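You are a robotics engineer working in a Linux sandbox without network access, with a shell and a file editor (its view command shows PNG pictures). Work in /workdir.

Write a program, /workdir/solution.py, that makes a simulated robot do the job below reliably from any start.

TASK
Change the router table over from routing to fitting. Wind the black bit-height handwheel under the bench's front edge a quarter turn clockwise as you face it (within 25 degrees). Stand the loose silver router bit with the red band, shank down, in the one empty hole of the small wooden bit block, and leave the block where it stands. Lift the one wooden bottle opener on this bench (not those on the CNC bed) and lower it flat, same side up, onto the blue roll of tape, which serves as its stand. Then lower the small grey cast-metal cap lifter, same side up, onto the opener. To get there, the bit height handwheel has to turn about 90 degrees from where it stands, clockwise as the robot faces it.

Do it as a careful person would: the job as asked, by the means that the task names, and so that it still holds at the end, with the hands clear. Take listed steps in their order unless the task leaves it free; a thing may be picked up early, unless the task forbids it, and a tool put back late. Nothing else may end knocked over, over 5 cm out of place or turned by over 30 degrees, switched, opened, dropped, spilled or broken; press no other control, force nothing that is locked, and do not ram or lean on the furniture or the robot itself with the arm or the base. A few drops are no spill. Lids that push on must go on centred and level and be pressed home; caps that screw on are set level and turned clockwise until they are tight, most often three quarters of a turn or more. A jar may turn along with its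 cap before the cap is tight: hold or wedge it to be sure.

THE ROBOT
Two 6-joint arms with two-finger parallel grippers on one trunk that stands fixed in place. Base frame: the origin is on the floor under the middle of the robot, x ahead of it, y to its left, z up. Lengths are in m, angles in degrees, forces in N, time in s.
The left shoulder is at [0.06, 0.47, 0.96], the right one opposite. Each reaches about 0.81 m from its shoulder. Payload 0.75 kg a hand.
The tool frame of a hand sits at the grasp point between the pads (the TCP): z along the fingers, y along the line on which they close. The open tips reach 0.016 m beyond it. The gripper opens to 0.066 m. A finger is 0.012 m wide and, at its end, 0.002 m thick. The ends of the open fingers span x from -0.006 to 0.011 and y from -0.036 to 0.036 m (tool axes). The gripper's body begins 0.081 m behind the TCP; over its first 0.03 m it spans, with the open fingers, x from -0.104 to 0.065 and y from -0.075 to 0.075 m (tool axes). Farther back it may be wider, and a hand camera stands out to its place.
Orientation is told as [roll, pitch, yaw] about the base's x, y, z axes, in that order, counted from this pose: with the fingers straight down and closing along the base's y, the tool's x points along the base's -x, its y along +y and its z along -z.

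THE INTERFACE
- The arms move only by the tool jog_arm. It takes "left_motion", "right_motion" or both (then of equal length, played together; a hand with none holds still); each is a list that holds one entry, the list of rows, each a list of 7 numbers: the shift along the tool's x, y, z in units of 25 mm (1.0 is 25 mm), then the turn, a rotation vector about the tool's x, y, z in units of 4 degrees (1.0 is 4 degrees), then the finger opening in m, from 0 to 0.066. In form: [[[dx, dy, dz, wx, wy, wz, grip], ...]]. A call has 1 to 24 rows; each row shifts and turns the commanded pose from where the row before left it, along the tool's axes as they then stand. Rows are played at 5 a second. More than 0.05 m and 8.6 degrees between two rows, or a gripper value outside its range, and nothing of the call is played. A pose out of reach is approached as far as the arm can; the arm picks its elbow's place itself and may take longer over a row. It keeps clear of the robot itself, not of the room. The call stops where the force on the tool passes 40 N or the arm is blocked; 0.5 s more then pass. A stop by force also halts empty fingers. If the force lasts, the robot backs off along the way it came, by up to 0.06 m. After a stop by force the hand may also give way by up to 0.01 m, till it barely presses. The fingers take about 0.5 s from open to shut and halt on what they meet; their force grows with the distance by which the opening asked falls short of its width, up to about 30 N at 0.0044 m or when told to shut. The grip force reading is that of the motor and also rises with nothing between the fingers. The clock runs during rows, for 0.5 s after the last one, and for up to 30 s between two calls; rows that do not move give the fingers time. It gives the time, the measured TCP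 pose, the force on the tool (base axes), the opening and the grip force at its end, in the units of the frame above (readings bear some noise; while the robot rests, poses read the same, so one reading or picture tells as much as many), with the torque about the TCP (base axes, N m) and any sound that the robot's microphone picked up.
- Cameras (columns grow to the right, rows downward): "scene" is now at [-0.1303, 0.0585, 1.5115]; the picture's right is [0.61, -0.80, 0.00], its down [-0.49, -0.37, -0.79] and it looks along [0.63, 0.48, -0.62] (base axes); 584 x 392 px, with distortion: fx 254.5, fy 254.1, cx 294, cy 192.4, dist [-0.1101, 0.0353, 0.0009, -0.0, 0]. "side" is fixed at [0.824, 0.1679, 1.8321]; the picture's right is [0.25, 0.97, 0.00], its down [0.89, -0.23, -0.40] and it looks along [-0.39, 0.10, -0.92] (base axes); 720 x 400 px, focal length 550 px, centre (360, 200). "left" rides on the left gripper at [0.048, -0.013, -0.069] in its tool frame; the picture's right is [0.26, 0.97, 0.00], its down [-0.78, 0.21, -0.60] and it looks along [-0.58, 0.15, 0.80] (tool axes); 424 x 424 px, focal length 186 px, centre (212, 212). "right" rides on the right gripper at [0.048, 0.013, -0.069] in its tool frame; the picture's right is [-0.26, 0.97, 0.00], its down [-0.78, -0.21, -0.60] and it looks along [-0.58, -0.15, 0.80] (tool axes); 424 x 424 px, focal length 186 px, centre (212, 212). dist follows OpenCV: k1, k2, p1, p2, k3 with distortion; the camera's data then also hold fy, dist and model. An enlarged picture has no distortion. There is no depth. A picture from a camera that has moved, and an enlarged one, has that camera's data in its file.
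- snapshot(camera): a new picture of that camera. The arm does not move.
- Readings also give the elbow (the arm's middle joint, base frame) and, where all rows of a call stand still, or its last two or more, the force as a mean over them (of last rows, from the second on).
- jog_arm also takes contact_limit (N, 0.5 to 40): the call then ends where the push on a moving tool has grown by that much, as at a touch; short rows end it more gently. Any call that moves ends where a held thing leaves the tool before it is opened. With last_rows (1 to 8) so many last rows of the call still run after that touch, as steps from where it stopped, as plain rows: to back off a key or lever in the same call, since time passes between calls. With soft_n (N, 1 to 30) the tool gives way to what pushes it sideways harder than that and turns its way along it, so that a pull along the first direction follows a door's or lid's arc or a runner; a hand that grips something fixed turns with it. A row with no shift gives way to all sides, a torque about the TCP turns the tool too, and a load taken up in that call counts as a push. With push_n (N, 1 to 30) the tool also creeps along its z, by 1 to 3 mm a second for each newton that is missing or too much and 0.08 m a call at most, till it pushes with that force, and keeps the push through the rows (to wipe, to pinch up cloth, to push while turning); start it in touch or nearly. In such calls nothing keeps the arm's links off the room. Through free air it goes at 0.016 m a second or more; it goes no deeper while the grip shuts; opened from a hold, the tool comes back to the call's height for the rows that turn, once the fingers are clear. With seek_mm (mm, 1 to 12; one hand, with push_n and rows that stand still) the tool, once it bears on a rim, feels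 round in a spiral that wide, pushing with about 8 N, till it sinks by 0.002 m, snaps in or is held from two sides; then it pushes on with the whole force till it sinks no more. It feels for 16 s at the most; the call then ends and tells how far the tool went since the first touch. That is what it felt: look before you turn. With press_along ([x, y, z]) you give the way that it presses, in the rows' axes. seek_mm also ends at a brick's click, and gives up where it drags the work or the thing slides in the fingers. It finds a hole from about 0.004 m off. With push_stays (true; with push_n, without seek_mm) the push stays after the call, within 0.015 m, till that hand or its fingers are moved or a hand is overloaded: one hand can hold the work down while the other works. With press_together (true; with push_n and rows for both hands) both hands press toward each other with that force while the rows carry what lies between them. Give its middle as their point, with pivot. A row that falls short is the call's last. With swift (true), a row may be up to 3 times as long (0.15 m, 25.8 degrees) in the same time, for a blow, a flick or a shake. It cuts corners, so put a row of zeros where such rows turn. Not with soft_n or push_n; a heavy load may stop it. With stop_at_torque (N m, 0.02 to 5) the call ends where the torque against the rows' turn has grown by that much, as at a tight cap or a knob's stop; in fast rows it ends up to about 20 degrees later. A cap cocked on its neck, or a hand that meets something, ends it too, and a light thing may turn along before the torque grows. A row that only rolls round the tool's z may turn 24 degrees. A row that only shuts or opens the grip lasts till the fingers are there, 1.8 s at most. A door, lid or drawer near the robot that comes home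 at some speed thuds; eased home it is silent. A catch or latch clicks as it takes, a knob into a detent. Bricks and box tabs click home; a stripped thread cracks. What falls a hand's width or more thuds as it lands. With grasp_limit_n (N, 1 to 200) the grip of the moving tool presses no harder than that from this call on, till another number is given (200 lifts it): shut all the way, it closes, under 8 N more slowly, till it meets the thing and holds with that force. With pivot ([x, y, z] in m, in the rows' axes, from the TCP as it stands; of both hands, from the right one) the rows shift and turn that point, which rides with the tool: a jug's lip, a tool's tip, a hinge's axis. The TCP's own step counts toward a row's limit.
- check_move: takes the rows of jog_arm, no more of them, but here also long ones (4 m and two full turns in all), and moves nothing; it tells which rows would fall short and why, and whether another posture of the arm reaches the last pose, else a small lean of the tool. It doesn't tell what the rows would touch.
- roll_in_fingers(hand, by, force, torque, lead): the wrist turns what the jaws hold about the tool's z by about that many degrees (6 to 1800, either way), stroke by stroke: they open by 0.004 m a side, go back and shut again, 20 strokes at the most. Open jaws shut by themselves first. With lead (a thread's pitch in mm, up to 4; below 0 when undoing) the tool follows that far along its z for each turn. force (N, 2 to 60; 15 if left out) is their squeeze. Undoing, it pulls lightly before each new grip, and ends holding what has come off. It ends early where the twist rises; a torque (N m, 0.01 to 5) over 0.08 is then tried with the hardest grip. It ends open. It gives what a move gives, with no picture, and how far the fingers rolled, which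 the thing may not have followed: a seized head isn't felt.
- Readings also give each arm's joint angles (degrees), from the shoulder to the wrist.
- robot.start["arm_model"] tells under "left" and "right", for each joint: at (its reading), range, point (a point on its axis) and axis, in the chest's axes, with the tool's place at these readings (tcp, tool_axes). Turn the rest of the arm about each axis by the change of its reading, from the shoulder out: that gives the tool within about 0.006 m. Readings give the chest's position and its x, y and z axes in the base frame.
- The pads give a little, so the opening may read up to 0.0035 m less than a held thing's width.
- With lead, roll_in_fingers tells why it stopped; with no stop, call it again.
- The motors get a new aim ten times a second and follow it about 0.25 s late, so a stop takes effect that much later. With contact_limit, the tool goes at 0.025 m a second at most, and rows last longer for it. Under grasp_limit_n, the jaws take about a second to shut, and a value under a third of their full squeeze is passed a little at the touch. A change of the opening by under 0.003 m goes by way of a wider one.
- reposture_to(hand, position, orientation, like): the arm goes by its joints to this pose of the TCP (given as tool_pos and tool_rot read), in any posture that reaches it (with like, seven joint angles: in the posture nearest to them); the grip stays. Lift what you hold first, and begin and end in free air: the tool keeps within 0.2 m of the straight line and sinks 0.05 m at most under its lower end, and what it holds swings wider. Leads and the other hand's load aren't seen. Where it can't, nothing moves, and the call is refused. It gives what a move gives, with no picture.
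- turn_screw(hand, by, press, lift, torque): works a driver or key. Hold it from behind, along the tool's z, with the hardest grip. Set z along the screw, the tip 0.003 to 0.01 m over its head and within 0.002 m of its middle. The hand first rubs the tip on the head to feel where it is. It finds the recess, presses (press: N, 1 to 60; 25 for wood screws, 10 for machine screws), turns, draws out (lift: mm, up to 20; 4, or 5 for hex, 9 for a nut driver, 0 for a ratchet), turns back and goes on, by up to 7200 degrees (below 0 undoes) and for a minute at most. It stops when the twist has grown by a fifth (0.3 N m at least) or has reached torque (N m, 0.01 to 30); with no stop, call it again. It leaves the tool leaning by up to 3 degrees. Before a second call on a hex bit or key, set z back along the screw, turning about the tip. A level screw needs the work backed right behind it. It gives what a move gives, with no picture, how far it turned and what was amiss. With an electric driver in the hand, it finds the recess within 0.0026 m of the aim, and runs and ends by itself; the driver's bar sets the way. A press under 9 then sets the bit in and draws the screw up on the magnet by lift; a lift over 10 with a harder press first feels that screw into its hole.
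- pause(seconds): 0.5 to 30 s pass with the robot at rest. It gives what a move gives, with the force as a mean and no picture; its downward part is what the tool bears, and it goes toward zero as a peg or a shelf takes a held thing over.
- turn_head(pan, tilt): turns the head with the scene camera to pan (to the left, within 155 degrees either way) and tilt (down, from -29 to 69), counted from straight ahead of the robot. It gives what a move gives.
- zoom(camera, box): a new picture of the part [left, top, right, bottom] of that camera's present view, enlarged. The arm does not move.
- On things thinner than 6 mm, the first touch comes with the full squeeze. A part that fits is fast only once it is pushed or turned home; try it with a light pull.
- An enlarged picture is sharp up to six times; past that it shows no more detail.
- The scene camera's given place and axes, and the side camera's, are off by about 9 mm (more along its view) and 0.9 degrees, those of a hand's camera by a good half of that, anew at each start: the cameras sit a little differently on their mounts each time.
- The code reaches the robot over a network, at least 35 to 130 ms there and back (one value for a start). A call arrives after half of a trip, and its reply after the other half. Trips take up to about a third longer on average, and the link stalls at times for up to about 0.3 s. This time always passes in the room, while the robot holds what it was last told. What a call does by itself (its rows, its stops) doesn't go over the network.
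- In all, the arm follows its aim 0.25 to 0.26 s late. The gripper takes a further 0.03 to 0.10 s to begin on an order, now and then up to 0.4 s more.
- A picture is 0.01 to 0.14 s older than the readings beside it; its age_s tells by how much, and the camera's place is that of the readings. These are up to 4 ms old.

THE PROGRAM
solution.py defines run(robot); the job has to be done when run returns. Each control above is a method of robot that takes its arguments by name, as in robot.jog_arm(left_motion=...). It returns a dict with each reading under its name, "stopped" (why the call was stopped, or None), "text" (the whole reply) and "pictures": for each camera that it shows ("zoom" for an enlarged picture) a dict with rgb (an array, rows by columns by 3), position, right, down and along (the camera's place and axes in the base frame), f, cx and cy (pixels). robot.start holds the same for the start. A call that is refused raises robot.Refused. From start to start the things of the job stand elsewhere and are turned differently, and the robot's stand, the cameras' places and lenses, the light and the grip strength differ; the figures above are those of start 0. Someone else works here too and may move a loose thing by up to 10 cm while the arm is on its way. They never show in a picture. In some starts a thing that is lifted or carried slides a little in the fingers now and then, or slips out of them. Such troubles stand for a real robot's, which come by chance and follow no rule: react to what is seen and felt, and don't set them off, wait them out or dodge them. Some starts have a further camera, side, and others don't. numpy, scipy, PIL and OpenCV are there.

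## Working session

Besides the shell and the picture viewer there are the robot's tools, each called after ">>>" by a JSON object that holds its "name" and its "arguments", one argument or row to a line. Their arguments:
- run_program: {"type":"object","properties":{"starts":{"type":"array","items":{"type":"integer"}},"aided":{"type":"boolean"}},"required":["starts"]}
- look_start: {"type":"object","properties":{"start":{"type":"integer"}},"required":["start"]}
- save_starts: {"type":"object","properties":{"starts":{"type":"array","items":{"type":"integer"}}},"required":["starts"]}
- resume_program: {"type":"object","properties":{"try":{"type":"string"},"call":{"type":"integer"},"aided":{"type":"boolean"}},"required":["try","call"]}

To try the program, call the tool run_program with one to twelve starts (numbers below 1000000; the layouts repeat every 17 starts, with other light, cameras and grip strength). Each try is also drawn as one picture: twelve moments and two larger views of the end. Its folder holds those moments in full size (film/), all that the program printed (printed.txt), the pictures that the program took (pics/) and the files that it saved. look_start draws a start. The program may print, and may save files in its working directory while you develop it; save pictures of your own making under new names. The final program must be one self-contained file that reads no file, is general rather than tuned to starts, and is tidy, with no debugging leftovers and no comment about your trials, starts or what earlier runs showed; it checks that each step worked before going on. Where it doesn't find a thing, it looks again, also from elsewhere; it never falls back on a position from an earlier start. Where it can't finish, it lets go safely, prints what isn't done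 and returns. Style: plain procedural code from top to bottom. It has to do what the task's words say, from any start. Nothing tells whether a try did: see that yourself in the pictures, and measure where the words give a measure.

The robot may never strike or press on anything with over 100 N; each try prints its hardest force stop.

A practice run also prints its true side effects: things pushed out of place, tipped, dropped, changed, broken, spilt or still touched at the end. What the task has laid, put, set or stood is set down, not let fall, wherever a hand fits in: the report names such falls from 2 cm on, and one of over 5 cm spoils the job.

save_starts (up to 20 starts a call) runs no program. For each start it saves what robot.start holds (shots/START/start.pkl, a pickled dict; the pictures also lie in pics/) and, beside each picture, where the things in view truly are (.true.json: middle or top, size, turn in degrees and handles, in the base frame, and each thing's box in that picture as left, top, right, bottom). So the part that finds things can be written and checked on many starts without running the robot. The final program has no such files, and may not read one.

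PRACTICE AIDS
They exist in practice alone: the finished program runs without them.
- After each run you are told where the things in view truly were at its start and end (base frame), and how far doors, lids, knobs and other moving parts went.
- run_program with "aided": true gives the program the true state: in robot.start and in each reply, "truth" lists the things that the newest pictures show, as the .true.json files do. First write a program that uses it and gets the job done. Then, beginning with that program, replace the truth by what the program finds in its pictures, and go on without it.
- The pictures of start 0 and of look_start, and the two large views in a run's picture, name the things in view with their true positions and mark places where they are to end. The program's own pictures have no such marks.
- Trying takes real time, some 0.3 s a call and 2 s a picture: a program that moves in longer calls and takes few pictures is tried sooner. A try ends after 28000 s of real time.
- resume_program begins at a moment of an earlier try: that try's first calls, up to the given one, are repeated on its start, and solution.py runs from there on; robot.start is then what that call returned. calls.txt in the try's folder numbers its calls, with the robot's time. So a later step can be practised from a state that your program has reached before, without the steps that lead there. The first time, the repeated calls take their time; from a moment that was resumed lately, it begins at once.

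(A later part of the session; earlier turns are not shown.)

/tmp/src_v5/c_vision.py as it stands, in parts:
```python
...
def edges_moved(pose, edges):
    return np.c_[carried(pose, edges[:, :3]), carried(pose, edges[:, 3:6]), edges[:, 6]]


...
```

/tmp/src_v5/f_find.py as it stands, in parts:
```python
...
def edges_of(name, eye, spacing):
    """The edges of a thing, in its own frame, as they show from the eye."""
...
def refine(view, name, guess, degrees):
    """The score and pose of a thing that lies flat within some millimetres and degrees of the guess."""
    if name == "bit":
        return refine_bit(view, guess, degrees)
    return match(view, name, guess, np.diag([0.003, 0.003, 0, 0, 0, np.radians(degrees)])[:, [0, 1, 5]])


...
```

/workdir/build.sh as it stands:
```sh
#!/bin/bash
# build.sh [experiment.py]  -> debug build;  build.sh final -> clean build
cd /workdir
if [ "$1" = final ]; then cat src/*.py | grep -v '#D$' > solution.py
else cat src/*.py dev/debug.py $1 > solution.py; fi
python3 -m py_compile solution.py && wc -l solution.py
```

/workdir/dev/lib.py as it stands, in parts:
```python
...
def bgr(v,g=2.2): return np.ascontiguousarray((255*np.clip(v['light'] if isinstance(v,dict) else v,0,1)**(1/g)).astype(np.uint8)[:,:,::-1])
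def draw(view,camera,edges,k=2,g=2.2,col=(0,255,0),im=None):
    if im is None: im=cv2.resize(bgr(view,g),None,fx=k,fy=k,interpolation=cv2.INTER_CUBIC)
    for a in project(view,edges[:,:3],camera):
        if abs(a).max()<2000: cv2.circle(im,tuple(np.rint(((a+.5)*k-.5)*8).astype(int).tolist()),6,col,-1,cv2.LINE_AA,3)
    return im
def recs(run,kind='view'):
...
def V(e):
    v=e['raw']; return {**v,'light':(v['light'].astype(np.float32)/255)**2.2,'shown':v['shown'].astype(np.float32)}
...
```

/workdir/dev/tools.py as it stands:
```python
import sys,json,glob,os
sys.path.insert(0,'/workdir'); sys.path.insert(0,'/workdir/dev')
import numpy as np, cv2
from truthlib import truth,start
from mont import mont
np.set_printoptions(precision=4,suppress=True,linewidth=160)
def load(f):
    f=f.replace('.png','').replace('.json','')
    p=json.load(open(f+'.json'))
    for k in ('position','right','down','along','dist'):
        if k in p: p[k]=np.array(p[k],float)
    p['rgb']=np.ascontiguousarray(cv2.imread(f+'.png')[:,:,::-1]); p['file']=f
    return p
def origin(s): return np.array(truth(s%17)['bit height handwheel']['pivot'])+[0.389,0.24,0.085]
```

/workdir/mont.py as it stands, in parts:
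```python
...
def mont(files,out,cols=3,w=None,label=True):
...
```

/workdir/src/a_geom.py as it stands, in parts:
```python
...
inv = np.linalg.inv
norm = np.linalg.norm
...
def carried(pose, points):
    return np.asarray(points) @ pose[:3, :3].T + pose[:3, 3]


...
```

>>> {"name": "run_program", "arguments": {
  "starts": [1,12],
  "aided": true
}}

```text
start 1: the program ran to its end; ended at 2122 s after 1694 calls; force stops 0; side effects: none; picture: runs/028_start1/film.png
truly, at the start (base frame, m): bit height handwheel middle [0.475, -0.16, 0.749], turned to -0.0 degrees (shut 0.0, open 360.0); straight bit middle [0.572, 0.143, 0.834], turned 90.0 degrees; fourth bit hole top [0.62, 0.024, 0.838], turned 0.0 degrees; rounded bottle opener middle [0.55, 0.41, 0.839], turned -90.0 degrees; masking tape middle [0.691, 0.345, 0.842], turned -90.0 degrees; cast cap lifter middle [0.669, 0.175, 0.841], turned -30.0 degrees; ball-nose bit middle [0.62, 0.048, 0.871], turned 0.0 degrees; v-groove bit middle [0.62, 0.072, 0.869], turned 0.0 degrees; bit block middle [0.62, 0.06, 0.845], turned -90.0 degrees; end mill middle [0.62, 0.096, 0.871], turned 0.0 degrees
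truly, at the end (base frame, m): bit height handwheel middle [0.475, -0.16, 0.749], turned to -0.0 degrees (shut 0.0, open 360.0); straight bit middle [0.572, 0.143, 0.834], turned 90.0 degrees; fourth bit hole top [0.62, 0.024, 0.838], turned 0.0 degrees; rounded bottle opener middle [0.692, 0.344, 0.864], turned -30.0 degrees; masking tape middle [0.691, 0.345, 0.842], turned -90.0 degrees; cast cap lifter middle [0.718, 0.164, 0.846], turned -33.0 degrees
truly, parts that move: bit height handwheel turns from 0 (shut) to 360 (open) degrees: -0 at the start, -0 to -0 on the way, -0 at the end; outfeed featherboard knob turns from 0 (shut) to 180 (open) degrees: 0 at the start, 0 to 0 on the way, 0 at the end; round-over bit turns from 0 (shut) to 360 (open) degrees: 0 at the start, 0 to 0 on the way, 0 at the end; outfeed featherboard slides from 0 (shut) to 22 (open) mm: 0 at the start, 0 to 0 on the way, 0 at the end; outfeed fence knob turns from 0 (shut) to 180 (open) degrees: 0 at the start, 0 to 0 on the way, 0 at the end; guide bearing turns from 0 (shut) to 360 (open) degrees: 0 at the start, 0 to 0 on the way, 0 at the end; router fence slides from 0 (shut) to 113 (open) mm: 0 at the start, 0 to 0 on the way, 0 at the end; infeed featherboard knob turns from 0 (shut) to 180 (open) degrees: 0 at the start, 0 to 0 on the way, 0 at the end
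Not seen done: laying the cap lifter on the opener

start 12: the program ran to its end; ended at 173 s after 138 calls; force stops 0; side effects: none; picture: runs/028_start12/film.png
truly, at the start (base frame, m): bit height handwheel middle [0.425, -0.31, 0.749], turned to -0.0 degrees (shut 0.0, open 360.0); straight bit middle [0.522, -0.007, 0.834], turned 90.0 degrees; fourth bit hole top [0.57, -0.126, 0.838], turned 0.0 degrees; rounded bottle opener middle [0.5, 0.26, 0.839], turned -90.0 degrees; masking tape middle [0.641, 0.195, 0.842], turned -90.0 degrees; cast cap lifter middle [0.613, 0.052, 0.841], turned -3.0 degrees; v-groove bit middle [0.57, -0.078, 0.869], turned 0.0 degrees; ball-nose bit middle [0.57, -0.102, 0.871], turned 0.0 degrees; end mill middle [0.57, -0.054, 0.871], turned 0.0 degrees; bit block middle [0.57, -0.09, 0.845], turned -90.0 degrees
truly, at the end (base frame, m): bit height handwheel middle [0.425, -0.31, 0.749], turned to -0.0 degrees (shut 0.0, open 360.0); straight bit middle [0.522, -0.007, 0.834], turned 90.0 degrees; fourth bit hole top [0.57, -0.126, 0.838], turned 0.0 degrees; rounded bottle opener middle [0.641, 0.194, 0.864], turned -20.0 degrees; masking tape middle [0.641, 0.195, 0.842], turned -90.0 degrees; cast cap lifter middle [0.642, 0.195, 0.885], turned 6.0 degrees
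truly, parts that move: bit height handwheel turns from 0 (shut) to 360 (open) degrees: -0 at the start, -0 to -0 on the way, -0 at the end; outfeed featherboard knob turns from 0 (shut) to 180 (open) degrees: 0 at the start, 0 to 0 on the way, 0 at the end; outfeed featherboard slides from 0 (shut) to 22 (open) mm: 0 at the start, 0 to 0 on the way, 0 at the end; round-over bit turns from 0 (shut) to 360 (open) degrees: 0 at the start, 0 to 0 on the way, 0 at the end; guide bearing turns from 0 (shut) to 360 (open) degrees: 0 at the start, 0 to 0 on the way, 0 at the end; router fence slides from 0 (shut) to 113 (open) mm: 0 at the start, 0 to 0 on the way, 0 at the end; infeed featherboard knob turns from 0 (shut) to 180 (open) degrees: 0 at the start, 0 to 0 on the way, 0 at the end; infeed featherboard slides from 0 (shut) to 22 (open) mm: 0 at the start, 0 to 0 on the way, 0 at the end
The job is done.
```

```bash
cd /workdir; ./build.sh; for f in runs/028*/log.txt; do awk '/PUSH/{n++} n>=1' $f | grep "PUSH\|PLAN\|things\|STOP\|gripped\|lifted" | sed "s/.*'lifter'/  lifter/; s/  */ /g" | cut -c1-130 | uniq | head -16; echo; done
```

```text
1679 solution.py
 67 79.3 PUSH -0.4279 (20, -60, 0)
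 lifter]

 67 85.9 PUSH -1.2008 (340, -60, 0)
 lifter: (-0.2119, 0.1215, 0.0, -3), 'bit': (-0.3038, 0.0626, 0.0, 4)} missing ['tape']
 92 123.2 PLAN lifter place 0.6583 left (0, -50, 0) [-0.1841 0.2635 0.044 ] 7 [1. 1. 1.]
 101 144.4 gripped lifter 0.0196 28.0
 105 147.5 lifted lifter 0.0196 0.6819
 lifter: (-0.1834, 0.2645, 0.044, 7), 'bit': (-0.3038, 0.0626, 0.0, 4)} missing ['tape']
```

```bash
cd /workdir; for s in 1 12; do awk '/PUSH/{n++} n>=1' runs/028_start$s/log.txt | grep -v "candidate\|things\|match tape\|match block\|match opener\|refine" | sed 's/  */ /g; s/\(\.[0-9][0-9][0-9]\)[0-9]*/\1/g' | cut -c1-110 | head -8; echo; done; cat > dev/t_v.py <<'E'
from lib import *
R=[e for e in recs(sys.argv[1]) if int(sys.argv[3])<=e['call']<=int(sys.argv[4]) and e['tag'].endswith(sys.argv[2])]
print([(e['call'],e['tag']) for e in R]); mont([bgr(V(e)) for e in R[:3]],'v/a.png',3,400)
E
python3 dev/t_v.py 028_start1 lifter 68 100
```

```text
 67 79.3 PUSH -0.427 (20, -60, 0)
 70 91.2 move left [-0.236 0.108 0.081] miss [ 0.249 -0.166 -0.706 ] [0. 0. 0.]
 72 92.3 look left 109 0.970 [ 0.118 0.762 -0.402] [ 0.086 -0.044 0.107]
 73 92.3 match lifter 0.73 1.0 [1.229 0.187 0. ] [ 0. 0. -0.484]
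 74 94.7 move left [-0.214 0.105 0.062] miss [-0.507 0.005 -1.398] [0. 0. 0.]
 77 105.2 move left [-0.128 0.084 0.060] miss [-0.491 0.219 1.697] [0. 0. 0.]
 83 114.4 match lifter 0.19 1.0 [-5.808 -2.074 0. ] [ 0. 0. -1.432]
 87 114.4 match lifter 0.44 1.0 [-4.242 0.609 0. ] [0. 0. 2.618]

 67 85.9 PUSH -1.200 (340, -60, 0)
 70 98.9 move left [-0.243 0.145 0.081] miss [-0.498 -0.325 -0.189] [0. 0. 0.]
 72 100.0 look left 140 0.921 [-1.154 -0.359 -0.241] [ 0.189 0.021 -0.359]
 73 100.0 match lifter 0.37 1.0 [-0.017 0.306 0. ] [0. 0. 0.491]
 75 105.6 move left [-0.243 0.145 0.081] miss [-0.916 0.401 -0.073 ] [0. 0. 0.]
 77 106.7 look left 136 0.921 [-0.012 -0.147 0.116] [ 0.014 -0.037 -0.006]
 78 106.7 match lifter 0.36 1.0 [-0.102 0.2 0. ] [0. 0. 0.521]
 80 112.3 move left [-0.243 0.145 0.081] miss [-0.746 -1.073 -0.374] [0. 0. 0.]

[(73, 'confirm lifter'), (83, 'confirm lifter'), (87, 'seek lifter'), (92, 'seek lifter'), (97, 'seek lifter'), (98, 'seek lifter'), (99, 'seek lifter')]
```

View /workdir/v/a.png

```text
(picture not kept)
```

```bash
cd /workdir; cat > dev/t_l.py <<'E'
from lib import *
R=[e for e in recs('02[3-8]*') if e['tag']=='confirm lifter' and e['raw']['camera']!='scene']
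pickle.dump(R,open('/tmp/lif.pkl','wb'))
o=[]
for e in R:
    v=V(e); s,p=refine(v,'lifter',e['guess'],3); o.append((s,e,p))
o.sort(key=lambda a:a[0]); print(np.round([a[0] for a in o],2))
ims=[]
for s,e,p in [o[0],o[3],o[5]]:
    v=V(e); eye=carried(inv(p),v['pose'][:3,3]); ims.append(draw(v,v['pose'],edges_moved(p,edges_of('lifter',eye,5*norm(eye)/v['f'])),g=3.2))
mont(ims,'v/a.png',3,560)
E
OMP_NUM_THREADS=1 python3 dev/t_l.py
```

```text
[0.36 0.36 0.37 0.53 0.57 0.57 0.58 0.58 0.58 0.61 0.62 0.62 0.62 0.63 0.63 0.64 0.66 0.66 0.67 0.67 0.68 0.68 0.69 0.7  0.71 0.72 0.73 0.73 0.76 0.79 0.85]
```

View /workdir/v/a.png

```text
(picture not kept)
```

```bash
cd /workdir; wc -l src/*; cat src/f_find.py
```

```text
  107 src/a_geom.py
  192 src/b_motion.py
  188 src/c_vision.py
  153 src/d_world.py
   51 src/e_things.py
  284 src/f_find.py
  193 src/g_plan.py
  484 src/h_steps.py
 1652 total


# ---------------------------------------------------------------- finding the things

BAND = carried(BIT_AXIS, Z * (BAND_LOW + BAND_HIGH) / 2)
# Lightness, red over green and green over blue, as logarithms against the white top: mean and scatter.
COLOURS = {"tape": ((-1.4, -0.6, -1.05), (1.2, 0.35, 0.4)), "opener": ((-0.1, 0.2, 0.25), (0.55, 0.12, 0.13)),
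           "block": ((-0.25, 0.24, 0.32), (0.6, 0.12, 0.13)), "lifter": ((-2.3, 0.09, 0.08), (1.1, 0.2, 0.2))}
# Where that colour shows, and the height at which the thing's outline is first picked out.
PATCHES = {"tape": (np.vstack([circle(0, 0, 0.054), circle(0, 0, 0.044)[::-1]]), TAPE_HEIGHT),
           "opener": (OPENER_OUTLINE * [0.93, 0.8], 0.01), "lifter": (LIFTER_PLATE * 0.85, 0.002),
           "block": (rectangle(-0.05, 0.05, -0.018, 0.018), BLOCK_HEIGHT)}


def colour_features(light, white):
    logs = np.log(light / white + 0.01)
    return np.stack([logs.mean(-1), logs[..., 0] - logs[..., 1], logs[..., 1] - logs[..., 2]], -1).astype(np.float32)


def likeness(name, light, white):
    """How much each pixel looks like the thing, from 0 to 1. Pale wood may be burnt out by the sun."""
    mean, scatter = COLOURS[name]
    alike = np.exp(-0.5 * (((colour_features(light, white) - mean) / scatter) ** 2).sum(-1))
    return np.maximum(alike, 0.4 * (light[..., 0] > 0.95) * (name in ("opener", "block"))).astype(np.float32)


def redness(light, white):
    return np.clip(colour_features(light, white) @ np.float32([0, 2.5, -2.5]) - 0.5, 0, 1)


def ring_edges(outline, height, kind, spacing):
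    return edges_along(level([*outline, outline[0]], height), kind, spacing)


def prism_edges(outline, foot, top, eye, spacing, rounding=0):
    """The edges of an upright prism as they show from the eye."""
    ring = ring_edges(outline, top, EITHER, spacing)
    outward, sight = np.cross(ring[:, 3:6] - ring[:, :3], Z) / 1e-4, eye - ring[:, :3]
    slant = np.arctan2((sight * outward).sum(1), sight[:, 2])[:, None]
    drop = rounding * (1 - abs(np.sin(slant)))
    shift = np.where(slant > 0, foot - top + drop, -drop) * Z - rounding * (1 - np.cos(slant)) * outward
    outer = ring + np.c_[shift, shift, np.zeros(len(ring))]
    return outer if rounding else np.vstack([outer, ring[slant[:, 0] > 0]])


def rod_edges(radius, low, high, eye, spacing):
    """The two sides of a rod along z as they show from the eye."""
    side = radius * np.cross(Z, eye) / norm(eye[:2])
    return np.vstack([edges_along([way * side + low * Z, way * side + high * Z], EITHER, spacing) for way in (1, -1)])


def rim_edges(radius, height, toward, spacing):
    """The third of a circle about z that faces a given way."""
    corners = turn(Z, bearing(toward) + np.linspace(-60, 60, 7)) @ (radius, 0, height, 1)
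    return edges_along(corners[:, :3], EITHER, spacing)


def edges_of(name, eye, spacing):
    """The edges of a thing, in its own frame, as they show from the eye."""
    if name == "bit":
        eye = carried(inv(BIT_AXIS), eye)
        rims = (SHANK_RADIUS, CHAMFER), (BAND_RADIUS, BAND_LOW), (BAND_RADIUS, BAND_HIGH)
        return edges_moved(BIT_AXIS, np.vstack([rod_edges(SHANK_RADIUS, CHAMFER, BAND_LOW, eye, spacing),
                                                rod_edges(BAND_RADIUS, BAND_LOW, BAND_HIGH, eye, spacing),
                                                *[rim_edges(*rim, eye, spacing / 3) for rim in rims]]))
    parts = [prism_edges(*SOLIDS[name][0], eye, spacing, {"opener": 0.0058, "lifter": 0.0005}.get(name, 0))]
    if name == "tape":
        parts.append(ring_edges(circle(0, 0, 0.041, 48), TAPE_HEIGHT, EITHER, spacing))
    if name == "opener":
        parts.append(ring_edges(circle(-0.1177, 0, 0.0071), OPENER_HEIGHT, EITHER, spacing))
    if name == "block":
        parts.append(ring_edges(circle(*HOLE[:2], HOLE_RADIUS), BLOCK_HEIGHT, DARKER, spacing))
    if name == "lifter":
        hood, foot, top = SOLIDS[name][1]
        plate = np.vstack(parts + [ring_edges(circle(x, -0.021, 0.0025, 8), foot, EITHER, spacing) for x in (-0.02, 0.02)])
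        rays = plate[:, :3] + np.linspace(0, top - foot, 6)[:, None, None] * (eye - plate[:, :3]) / eye[2]
        hidden = ((rays[..., :2] > hood[0]) & (rays[..., :2] < hood[2])).all(2).any(0)
        parts = [plate[~hidden], ring_edges(hood, top, EITHER, spacing)]
    return np.vstack(parts)


def streakiness(view, axis):
    """How well the picture along this axis shows streaks that run the length of a shiny shank and end at its tip."""
    eye, along = carried(inv(axis), view["pose"][:3, 3]), np.arange(-0.006, BAND_LOW - 0.0015, 0.001)
    strip = np.linspace(-1, 1, 17)[:, None] * SHANK_RADIUS * np.cross(Z, eye) / norm(eye[:2]) + along[:, None, None] * Z
    pixels = project(view, carried(axis, strip))
    shown = maximum_filter1d(1 - sample(view["shown"], pixels).min(1), 5) < 0.01
    shank, beyond = shown & (along > 0.0015), shown & (along < -0.0015)
    if shank.sum() < 10:
        return 0
    logs = np.log(sample(view["light"], pixels).mean(2) + 0.02)
    slopes = gaussian_filter1d(gaussian_filter1d(logs, 1, axis=1, order=1), 0.7, axis=0)
    usual = slopes[shank].mean(0)
    alike = 2 * (slopes * usual).mean(1) / ((slopes ** 2 + usual ** 2).mean(1) + 4e-4)
    return np.sort(alike[shank])[:shank.sum() // 3].mean() - 0.5 * max(0, min(alike[beyond], default=0))


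def refine_bit(view, guess, degrees):
    """The lying bit's pose near the guess, from its red band and the streaks on its shank, and a score up to 1."""
    cell, band = 0.0004, carried(guess, BAND)
    low = band[:2] - 0.014
    light, covered = from_above(view, low, 2 * band[:2] - low, band[2], cell)
    red = redness(cv2.GaussianBlur(light, (0, 0), 0.7), view["white"]) * covered
    count, _, stats, middles = cv2.connectedComponentsWithStats(np.uint8(red > 0.5))
    largest = 1 + np.argmax(stats[1:, cv2.CC_STAT_AREA]) if count > 1 else 0
    if not 1.5e-5 < stats[largest, cv2.CC_STAT_AREA] * cell ** 2 < 1e-4:
        return 0, guess
    spot = np.r_[low + cell * middles[largest, ::-1], band[2]]
    sight = view["pose"][:3, 3] - spot

    def pose_at(yaw):
        along, across, up = carried(turn(Z, -yaw), sight)
        bulge = np.pi / 4 * SHANK_RADIUS * along / np.hypot(across, up)
        return rigid(spot) @ turn(Z, yaw) @ rigid(bulge * X - BAND)
    yaws = bearing(guess[:2, 0]) + np.arange(-3 * degrees, 3 * degrees, 0.5)
    scores = [streakiness(view, pose_at(yaw) @ BIT_AXIS) for yaw in yaws]
    log("  refine bit", max(scores), stats[largest, cv2.CC_STAT_AREA] * cell ** 2 * 1e6, (pose_at(yaws[np.argmax(scores)]) - guess)[:2, 3] * 1e3, yaws[np.argmax(scores)], max([0] + [s for s, y in zip(scores, yaws) if abs(wrapped(y - yaws[np.argmax(scores)])) > 20]))  #D
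    return max(scores), pose_at(yaws[np.argmax(scores)])


def colour_share(view, name, pose):
    """How well the thing's colour shows where it should, from 0 to 1."""
    if name == "bit":
        points, test = BAND + level(circle(0, 0, 0.0005), 0), redness
    else:
        points, test = ring_edges(*PATCHES[name], EITHER, 0.002)[:, :3], functools.partial(likeness, name)
    pixels = project(view, carried(pose, points[:, None]))
    shown = sample(view["shown"], pixels)
    return min(1, (test(sample(view["light"], pixels), view["white"]) * shown).sum() / (shown.sum() + 0.1) / 0.3)


def match(view, name, guess, spread):
    """A score up to 1 for how well the thing's edges and colour are seen near the guess, and its pose there."""
    eye = carried(inv(guess), view["pose"][:3, 3])
    pixel = norm(eye) / view["f"]
    edges = edges_of(name, eye, 5 * pixel)

    def model(change):
        return [(view, view["pose"], edges_moved(nudged(guess, change), edges))]
    start = search(model, np.zeros(6), spread, int(np.clip(4 * abs(spread[:3]).max() / pixel, 8, 80)))
    change, quality, _ = fit(model, np.zeros(6), spread, start, (4, 3, 2, 2))
    pose = nudged(guess, change)
    log("  match", name, round(quality, 2), round(float(colour_share(view, name, pose)), 2), change[:3] * 1e3, np.degrees(change[3:]))  #D
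    return quality * colour_share(view, name, pose), pose


def refine(view, name, guess, degrees):
    """The score and pose of a thing that lies flat within some millimetres and degrees of the guess."""
    if name == "bit":
        return refine_bit(view, guess, degrees)
    return match(view, name, guess, np.diag([0.003, 0.003, 0, 0, 0, np.radians(degrees)])[:, [0, 1, 5]])


def hole_darkness(view, block):
    """How much darker the place of the empty hole is than the wood round it, from 0 to 1."""
    inside, around = (np.median(sample(view["light"], project(view, carried(block, ring))[:, None]))
                      for ring in HOLE + np.array([level(circle(0, 0, radius), 0) for radius in (0.002, 0.009)]))
    return np.clip(np.log((around + 0.01) / (inside + 0.01)) / 2, 0, 1)


def mosaic(views, low, high, height, cell):
    light, covered = from_above(views[0], low, high, height, cell)
    for view in views[1:]:
        more, also = from_above(view, low, high, height, cell)
        light[also], covered = more[also], covered | also
    return cv2.GaussianBlur(light, (0, 0), 0.7), covered


def red_spots(views, low, high):
    """Poses of the bit that put its band on the small red spots in the views, best first."""
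    cell = 0.001
    light, covered = mosaic(views, low, high, BAND[2], cell)
    red = redness(light, views[0]["white"]) * covered
    scores, poses = cv2.blur(red, (5, 5)) - 3 * cv2.blur(red, (25, 25)), []
    while scores.max() > 0.15 and len(poses) < 3:
        row, column = np.unravel_index(scores.argmax(), scores.shape)
        poses.append(rigid((*(low + cell * np.array([row, column]) - BAND[:2]), 0)))
        log("  candidate bit", scores.max(), poses[-1][:2, 3])  #D
        cv2.circle(scores, (int(column), int(row)), 20, 0, -1)
    return poses


def candidates(views, name, low, high):
    """Poses at which the thing's outline and colour are most alike to the views, best first."""
    if name == "bit":
        return red_spots(views, low, high)
    cell, outline, (patch, height) = 0.0025, SOLIDS[name][0][0], PATCHES[name]
    light, covered = mosaic(views, low, high, height, cell)
    features = colour_features(light + 0.03, views[0]["white"]) * np.float32([1, 2.5, 2.5])
    slopes = cv2.Sobel(features, -1, 0, 1) + 1j * cv2.Sobel(features, -1, 1, 0)
    ridges = (slopes ** 2).sum(2) / ((abs(slopes) ** 2).sum(2) + 0.8) * cv2.erode(np.float32(covered), np.ones((7, 7)))
    ridges = cv2.GaussianBlur(np.dstack([ridges.real, ridges.imag]).astype(np.float32), (0, 0), 0.7)
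    alike = likeness(name, light, views[0]["white"]) * covered
    radius = int(norm(outline, axis=1).max() / cell) + 2
    ridges, alike = (cv2.copyMakeBorder(image, *[radius] * 4, cv2.BORDER_CONSTANT) for image in (ridges, alike))
    found = []
    for yaw in np.linspace(0, 360, {"tape": 1, "lifter": 30}.get(name, 72), endpoint=False):
        edges = edges_moved(turn(Z, yaw), ring_edges(outline, 0, EITHER, cell))
        normals = -((edges[:, 3:5] - edges[:, :2]) @ [1e4, 1e4j]) ** 2 / len(edges)
        pattern = np.zeros((2 * radius + 1, 2 * radius + 1, 2), np.float32)
        np.add.at(pattern, tuple(np.rint(edges[:, :2] / cell + radius).astype(int).T), np.c_[normals.real, normals.imag])
        corners = np.rint(carried(turn(Z, yaw), level(patch, 0))[:, 1::-1] / cell + radius).astype(np.int32)
        area = cv2.fillPoly(np.zeros(pattern.shape[:2], np.float32), [corners], 1)
        scores = (cv2.matchTemplate(ridges, pattern, cv2.TM_CCORR)
                  * np.minimum(cv2.matchTemplate(alike, area / area.sum(), cv2.TM_CCORR) / 0.5, 1))
        place = low + cell * np.array(np.unravel_index(scores.argmax(), scores.shape))
        found.append((scores.max(), rigid((*place, 0)) @ turn(Z, yaw)))
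    found.sort(key=lambda each: -each[0])
    poses = []
    for score, pose in found:
        if score > max(0.1, 0.7 * found[0][0]) and all(distance(pose, other) > 0.1 for other in poses):
            poses.append(pose)
            log("  candidate", name, round(float(score), 3), pose[:2, 3], round(bearing(pose[:2, 0])))  #D
    return poses[:7]


SPAN = {"bit": 0.1, "block": 0.15, "lifter": 0.11, "opener": 0.32, "tape": 0.15}
SURE = {"bit": 0.7, "block": 0.55, "lifter": 0.55, "opener": 0.55, "tape": 0.55}


def confirm(job, view, name):
    """Looks closely at where the thing should be and notes its exact pose; tells whether it is there."""
    if name not in job["things"]:
        return False
    guess = job["things"][name]
    close = zoom(view, guess[:3, 3], SPAN[name])
    keep("confirm " + name, close, guess=guess)  #D
    score, pose = refine(close, name, guess, 3)
    if score > SURE[name]:
        job["things"][name] = pose
    return score > SURE[name]


def resting_poses(job, view, name, guess):
    """The guess, and before it the pose on top of the tape or the opener that would look the same from the camera."""
    support = "tape" if name == "opener" else "opener"
    if support in job["things"] and name not in ("tape", "block"):
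        (outline, _, top), under = SOLIDS[support][0], job["things"][support]
        sight = view["pose"][:3, 3] - guess[:3, 3]
        on_top = rigid(sight * (under[2, 3] + top) / sight[2]) @ guess
        if cv2.pointPolygonTest(np.float32(outline), (inv(under) @ on_top)[:2, 3].tolist(), False) > 0:
            return [on_top, guess]
    return [guess]


def seek(job, view, views, name):
    """Searches the views for the thing all over the bench; tells whether it was found."""
    best, close, place = SURE[name], None, None
    for guess in candidates(views, name, np.array([FRONT_EDGE - 0.06, -0.5]), (0.06, 0.8)):
        if close is None or norm(guess[:3, 3] - place) > 0.03:
            close, place = zoom(view, guess[:3, 3], SPAN[name]), guess[:3, 3]
            keep("seek " + name, close, guess=guess)  #D
        for resting in resting_poses(job, view, name, guess):
            score, pose = refine(close, name, resting, 60 if name == "bit" else 5)
            score *= hole_darkness(close, pose) if name == "block" else 1
            if score > best:
                best, job["things"][name] = score + 0.03, pose
    return best > SURE[name]


def outlooks(job):
    """Whole views with enlargements to search in: from the head, and then from the hands high over the bench."""
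    for places in ([(-0.25, -0.05), (-0.25, 0.4)], [(-0.15, -0.35), (-0.15, 0.15), (-0.15, 0.6), (-0.3, 0.15)]):
        yield job["scene"], [zoom(job["scene"], (x, y, 0), 0.42) for x, y in places]
    for arm in job["arms"]:
        for aside in (-0.1, 0.3):
            place = np.array([-0.3, shoulder_of(arm)[1] + SIDE[arm["hand"]] * aside, 0.25])
            if reach_over(job, arm, hover_pose(arm, place, 120 * SIDE[arm["hand"]])):
                view = look_from_hand(arm)
                yield view, [view]


def look_around(job, needed):
    """Brings the things' poses up to date, searching for those that have moved; tells whether the needed ones are seen."""
    missing = [name for name in SOLIDS if name in (*needed, *job["things"]) and not confirm(job, job["scene"], name)]
    if missing and any([park(arm) for arm in job["arms"]]):
        missing = [name for name in missing if not confirm(job, job["scene"], name)]
    for view, views in outlooks(job) if missing else ():
        for each in views: keep("wide", each)  #D
        missing = [name for name in missing if not seek(job, view, views, name)]
        if not set(missing) & set(needed):
            break
    log("things", {k: (*v[:3, 3].round(4).tolist(), round(bearing(v[:2, 0]))) for k, v in job["things"].items()}, "missing", missing)  #D
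    return not set(missing) & set(needed)
```

```bash
cd /workdir; cat src/g_plan.py
```

```text
# ---------------------------------------------------------------- planning

MAP_CORNER, MAP_CELL, MAP_SHAPE = np.array([-0.9, -1.0]), 0.003, (400, 667)
# The joint angles that a plan may use at all, and those within which the arm is at ease.
LEAST, MOST = np.array([-130, -100, 27, -170, 3, -171]), np.array([130, 69, 170, 170, 124, 171])
EASY_LOW, EASY_HIGH = np.array([-110, -94, 51, -140, 30, -153]), np.array([110, 62, 140, 140, 104, 153])
HAND_BODY = np.vstack([prism_points(rectangle(*outline), foot, top) for outline, foot, top in (
    ((-0.024, 0.024, -0.075, 0.075), -0.095, -0.064), ((0.044, 0.066, -0.027, 0.027), -0.095, -0.068),
    ((-0.104, -0.05, -0.023, 0.023), -0.125, -0.081), ((-0.03, 0.03, -0.03, 0.03), -0.23, -0.11))])
TAKING_GAP, LEAVING_GAP = 0.016, 0.008
NO_PLAN = dict(merit=-np.inf, way=None)


def merit_of(share):
    """1 for all of a wanted margin, falling ever faster with less of it; too little rules a choice out."""
    return np.where(share > 0.12, 1 + np.log(np.clip(share, 0.1, 1)), -np.inf)


@functools.lru_cache
def hand_points(opening):
    finger = np.vstack([finger_corners(min(opening, OPEN), depth) for depth in np.arange(0, 0.075, 0.008)])
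    return np.vstack([finger, finger * [1, -1, 1], HAND_BODY])


def obstacles(job, without=()):
    """For each obstacle, its top and a map of the distance to its footprint."""
    solids = [level(*fixture) for fixture in FIXTURES] + [carried(job["base"], PLATFORM)]
    for name, pose in job["things"].items():
        if name not in without:
            solids += [carried(pose, level(outline, top)) for outline, _, top in SOLIDS[name]]
        if name == "block" and "bit" not in job["things"]:
            solids.append(carried(pose, SEATED_BIT))
    maps = []
    for corners in solids:
        cells = np.rint((corners[:, :2] - MAP_CORNER) / MAP_CELL).astype(np.int32)
        free = cv2.fillPoly(np.ones(MAP_SHAPE, np.uint8), [cells[:, ::-1].copy()], 0)
        maps.append(cv2.distanceTransform(free, cv2.DIST_L2, 5) * MAP_CELL)
    return np.array([corners[:, 2].max() for corners in solids]), np.array(maps)


def gaps(ground, points):
    """How far each point is beside and above each obstacle."""
    tops, maps = ground
    cells = np.clip(np.rint((points[:, :2] - MAP_CORNER) / MAP_CELL), 0, np.subtract(MAP_SHAPE, 1)).astype(int)
    return maps[:, cells[:, 0], cells[:, 1]], points[:, 2] - tops[:, None]


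def hand_room(ground, pose, opening):
    """The merit of the hand's clearance; more of it is wanted farther from the fingertips."""
    points = hand_points(opening)
    beside, above = gaps(ground, carried(pose, points))
    clearance = np.hypot(beside, np.maximum(above, 0)).min(0) - 0.001
    return float(merit_of((clearance / (0.004 + 0.13 * norm(points - FINGERTIP, axis=1))).min()))


def body_room(ground, name, poses, wanted):
    """For each pose of the thing, the merit of its distance from the other things."""
    body = body_of(name)
    return merit_of(np.array([gaps(ground, carried(pose, body))[0][1:].min() for pose in poses]) / wanted)


def comfort(arm, poses):
    """The merit of the joints' distance from their ends and from straight, in the poses and above them."""
    joints, above = joints_for(arm, np.asarray(poses)), joints_for(arm, raised(np.asarray(poses), 0.1))
    both = np.array([joints, joints + wrapped(above - joints) * [0, 0, 0, 1, 1, 1]])
    return merit_of(np.minimum((both - LEAST) / (EASY_LOW - LEAST), (MOST - both) / (MOST - EASY_HIGH)).min((0, -1)))


def best_of(ease, costs, room_for):
    """The merit and index of the best choice. Room is dear to work out, so only promising choices are asked."""
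    best, costs = (-np.inf, None), np.broadcast_to(costs, ease.shape)
    for flat in np.argsort(costs - ease, axis=None):
        index = np.unravel_index(flat, ease.shape)
        if ease[index] - costs[index] <= best[0]:
            break
        merit = min(ease[index], room_for(*index)) - costs[index]
        if merit > best[0]:
            best = (merit, index)
    return best


def grasp_at(point, yaw, lean, roll, width, floor):
    """The tool's pose with the point between its pads, and its lowest fingertip at the height floor."""
    pose = rigid(point) @ turn(Z, yaw) @ turn(X, roll) @ turn(Y, lean) @ FINGERS_DOWN @ rigid(-FINGERTIP)
    tips = np.vstack([finger_corners(width, 0) * [1, side, 1] for side in (1, -1)])
    return pose @ rigid(Z * (floor - carried(pose, tips)[:, 2].min()) / pose[2, 2])


def grasps_of(point, width, floor, yaws, leans, rolls, cost=0):
    """Ways to grip a thing at a point: the tool's pose in the thing's frame, the width there, and a cost."""
    return [dict(pose=grasp_at(point, yaw, lean, roll, width, floor), width=width,
                 tag=(yaw, lean, roll),  #D
                 cost=cost + abs(lean - np.median(leans)) / 300 + abs(roll) / 60)
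            for yaw, lean, roll in itertools.product(yaws, leans, rolls)]


BIT_HEAD, BIT_SHANK = (0.023, 0, 0.005), (-0.02, 0, 0.0036)
OPENER_WAIST, OPENER_BALANCE, OPENER_PIVOT = (-0.096, 0, 0.009), 0.022 * X, 0.07 * X
LEANS, FAR_LEANS = range(-45, 46, 5), range(-55, 56, 5)
# Grips for bringing each thing to where the job wants it.
# Only well leaning fingers that bear on both its neck and its flared end keep the opener from swinging down.
PLACING = {"bit": grasps_of(BIT_HEAD, 0.0095, 0, [0], range(24, 39, 2), [0]),
           "opener": grasps_of(OPENER_WAIST, 0.051, 0.001, [0], range(-36, -27, 2), (-4, 0, 4))
           + grasps_of(OPENER_WAIST, 0.051, 0.001, [0], range(-26, -21, 2), (-4, 0, 4), cost=0.5)
           + grasps_of(OPENER_WAIST, 0.051, 0.001, [180], range(28, 37, 2), (-4, 0, 4), cost=0.15),
           "lifter": grasps_of((0, 0.0095, 0.012), 0.041, 0.005, (90, 270), FAR_LEANS, range(-12, 13, 4))
           + grasps_of((0, 0.0095, 0.018), 0.019, 0.01, (0, 180), FAR_LEANS, range(-12, 13, 4), cost=0.15)}


def spare_places(ground, name, here):
    """Poses on free parts of the top that the thing can be laid in, and their merits."""
    places = np.vstack([rigid((x, y, 0)) @ turn(Z, range(0, 360, 15))
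                        for x in np.arange(-0.365, -0.18, 0.026) for y in np.arange(-0.38, 0.6, 0.03)])
    costs = np.array([0.3 * distance(here, place) for place in places]) + abs(places[:, 0, 3] + 0.24)
    return places, body_room(ground, name, places, 0.04) - costs


def swivel_places(ground, name, here):
    """Poses that the opener can be turned to about its wide end, and their merits."""
    turns = np.arange(10, 160, 10)
    sweeps = [here @ rigid(OPENER_PIVOT) @ turn(Z, way * turns) @ rigid(-OPENER_PIVOT) for way in (1, -1)]
    merits = [np.minimum.accumulate(body_room(ground, name, sweep, 0.02)) - turns / 400 for sweep in sweeps]
    from_edge = (np.vstack(sweeps) @ [*OPENER_BALANCE, 1])[:, 0] - FRONT_EDGE
    return np.vstack(sweeps), np.minimum(np.hstack(merits), merit_of(from_edge / 0.03 - 0.6))


def drag_places(ground, name, here):
    """Poses that the thing can be drawn to in a straight line, and their merits."""
    lengths = np.arange(0.02, 0.13, 0.01)
    sweeps = [[rigid(length * way) @ here for length in lengths] for way in level(circle(0, 0, 1), 0)]
    merits = [np.minimum.accumulate(body_room(ground, name, sweep, 0.015)) - lengths for sweep in sweeps]
    from_edge = np.vstack(sweeps)[:, 0, 3] - FRONT_EDGE
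    return np.vstack(sweeps), np.minimum(np.hstack(merits), merit_of(from_edge / 0.05 - 1))


# Ways to shift each thing on the bench first, if it cannot well be placed from where it lies: where to, and how held.
DETOURS = {"bit": [("carry", spare_places, grasps_of(BIT_HEAD, 0.0095, 0, (0, 180), LEANS, range(-20, 21, 5))
                    + grasps_of(BIT_SHANK, 0.0064, 0, (0, 180), LEANS, (-10, 0, 10), cost=0.6))],
           "opener": [("swivel", swivel_places,
                       grasps_of(OPENER_WAIST, 0.051, 0.002, (0, 180), range(-35, 36, 5), (-8, 0, 8)))],
           "lifter": [("carry", spare_places, PLACING["lifter"]),
                      ("drag", drag_places,
                       grasps_of((0, 0.0095, 0.026), 0, 0.022, range(0, 360, 10), range(-60, 1, 5), [0], cost=0.3))]}


def best_transfer(job, way, name, grasps, goals, goal_costs):
    """The best plan for taking the thing to one of the goals."""
    ground, holds = obstacles(job, [name]), np.array([grasp["pose"] for grasp in grasps])
    starts, ends = job["things"][name] @ holds, goals @ holds[:, None]
    ease = np.array([np.minimum(comfort(arm, starts)[:, None], comfort(arm, ends)) for arm in job["arms"]])
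    costs = np.array([grasp["cost"] for grasp in grasps])[:, None] + goal_costs
    costs = np.array([costs + 0.08 * (not arm["calibrated"]) for arm in job["arms"]])
    rooms = np.array([hand_room(ground, start, grasp["width"] + TAKING_GAP) for start, grasp in zip(starts, grasps)])
    merit, index = best_of(np.minimum(ease, rooms[:, None]), costs,
                           lambda _, i, k: hand_room(ground, ends[i, k], grasps[i]["width"] + LEAVING_GAP))
    if index is None:
        return NO_PLAN
    arm, grasp, goal = job["arms"][index[0]], grasps[index[1]], goals[index[2]]
    return dict(merit=merit, way=way, name=name, arm=arm, grasp=grasp, goal=goal, why=np.round([ease[index], rooms[index[1]], hand_room(ground, ends[index[1:]], grasp["width"] + LEAVING_GAP)], 2))  #D
    return dict(merit=merit, way=way, name=name, arm=arm, grasp=grasp, goal=goal)


def onward_merits(job, name, places, goals, goal_costs):
    """For each of the places, the merit of taking the thing from there to a goal."""
    ground, ways = obstacles(job, [name]), []
    for arm in job["arms"]:
        choices = []
        for grasp in PLACING[name]:
            ends = goals @ grasp["pose"]
            merit, _ = best_of(comfort(arm, ends), goal_costs,
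                               lambda k: hand_room(ground, ends[k], grasp["width"] + LEAVING_GAP))
            choices.append((1 - merit + grasp["cost"], arm, grasp))
        ways += sorted(choices, key=lambda choice: choice[0])[:5]
    costs, arms, grasps = zip(*ways)
    ease = np.array([comfort(arm, places @ grasp["pose"]) for arm, grasp in zip(arms, grasps)]).T
    return np.array([best_of(ease[k], costs, lambda i: hand_room(
        ground, place @ grasps[i]["pose"], grasps[i]["width"] + TAKING_GAP))[0] for k, place in enumerate(places)])


def plan_transfer(job, later, name, goals, goal_costs):
    """A plan for bringing the thing to a goal on the bench as it will be later, or for shifting it now to ease that."""
    plan = best_transfer(later, "place", name, PLACING[name], goals, goal_costs + 0.25 * job["tried"].count(name))
    for way, places_for, grasps in DETOURS[name]:
        if plan["merit"] < 0.1:
            places, merits = places_for(obstacles(job, [name]), name, job["things"][name])
            free = np.isfinite(merits)
            merits[free] += onward_merits(later, name, places[free], goals, goal_costs)
            best = np.argsort(-merits)[:800]
            detour = best_transfer(job, way, name, grasps, places[best], 2 - merits[best])
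            plan = detour if detour["merit"] > plan["merit"] + 0.15 else plan
    return plan
```

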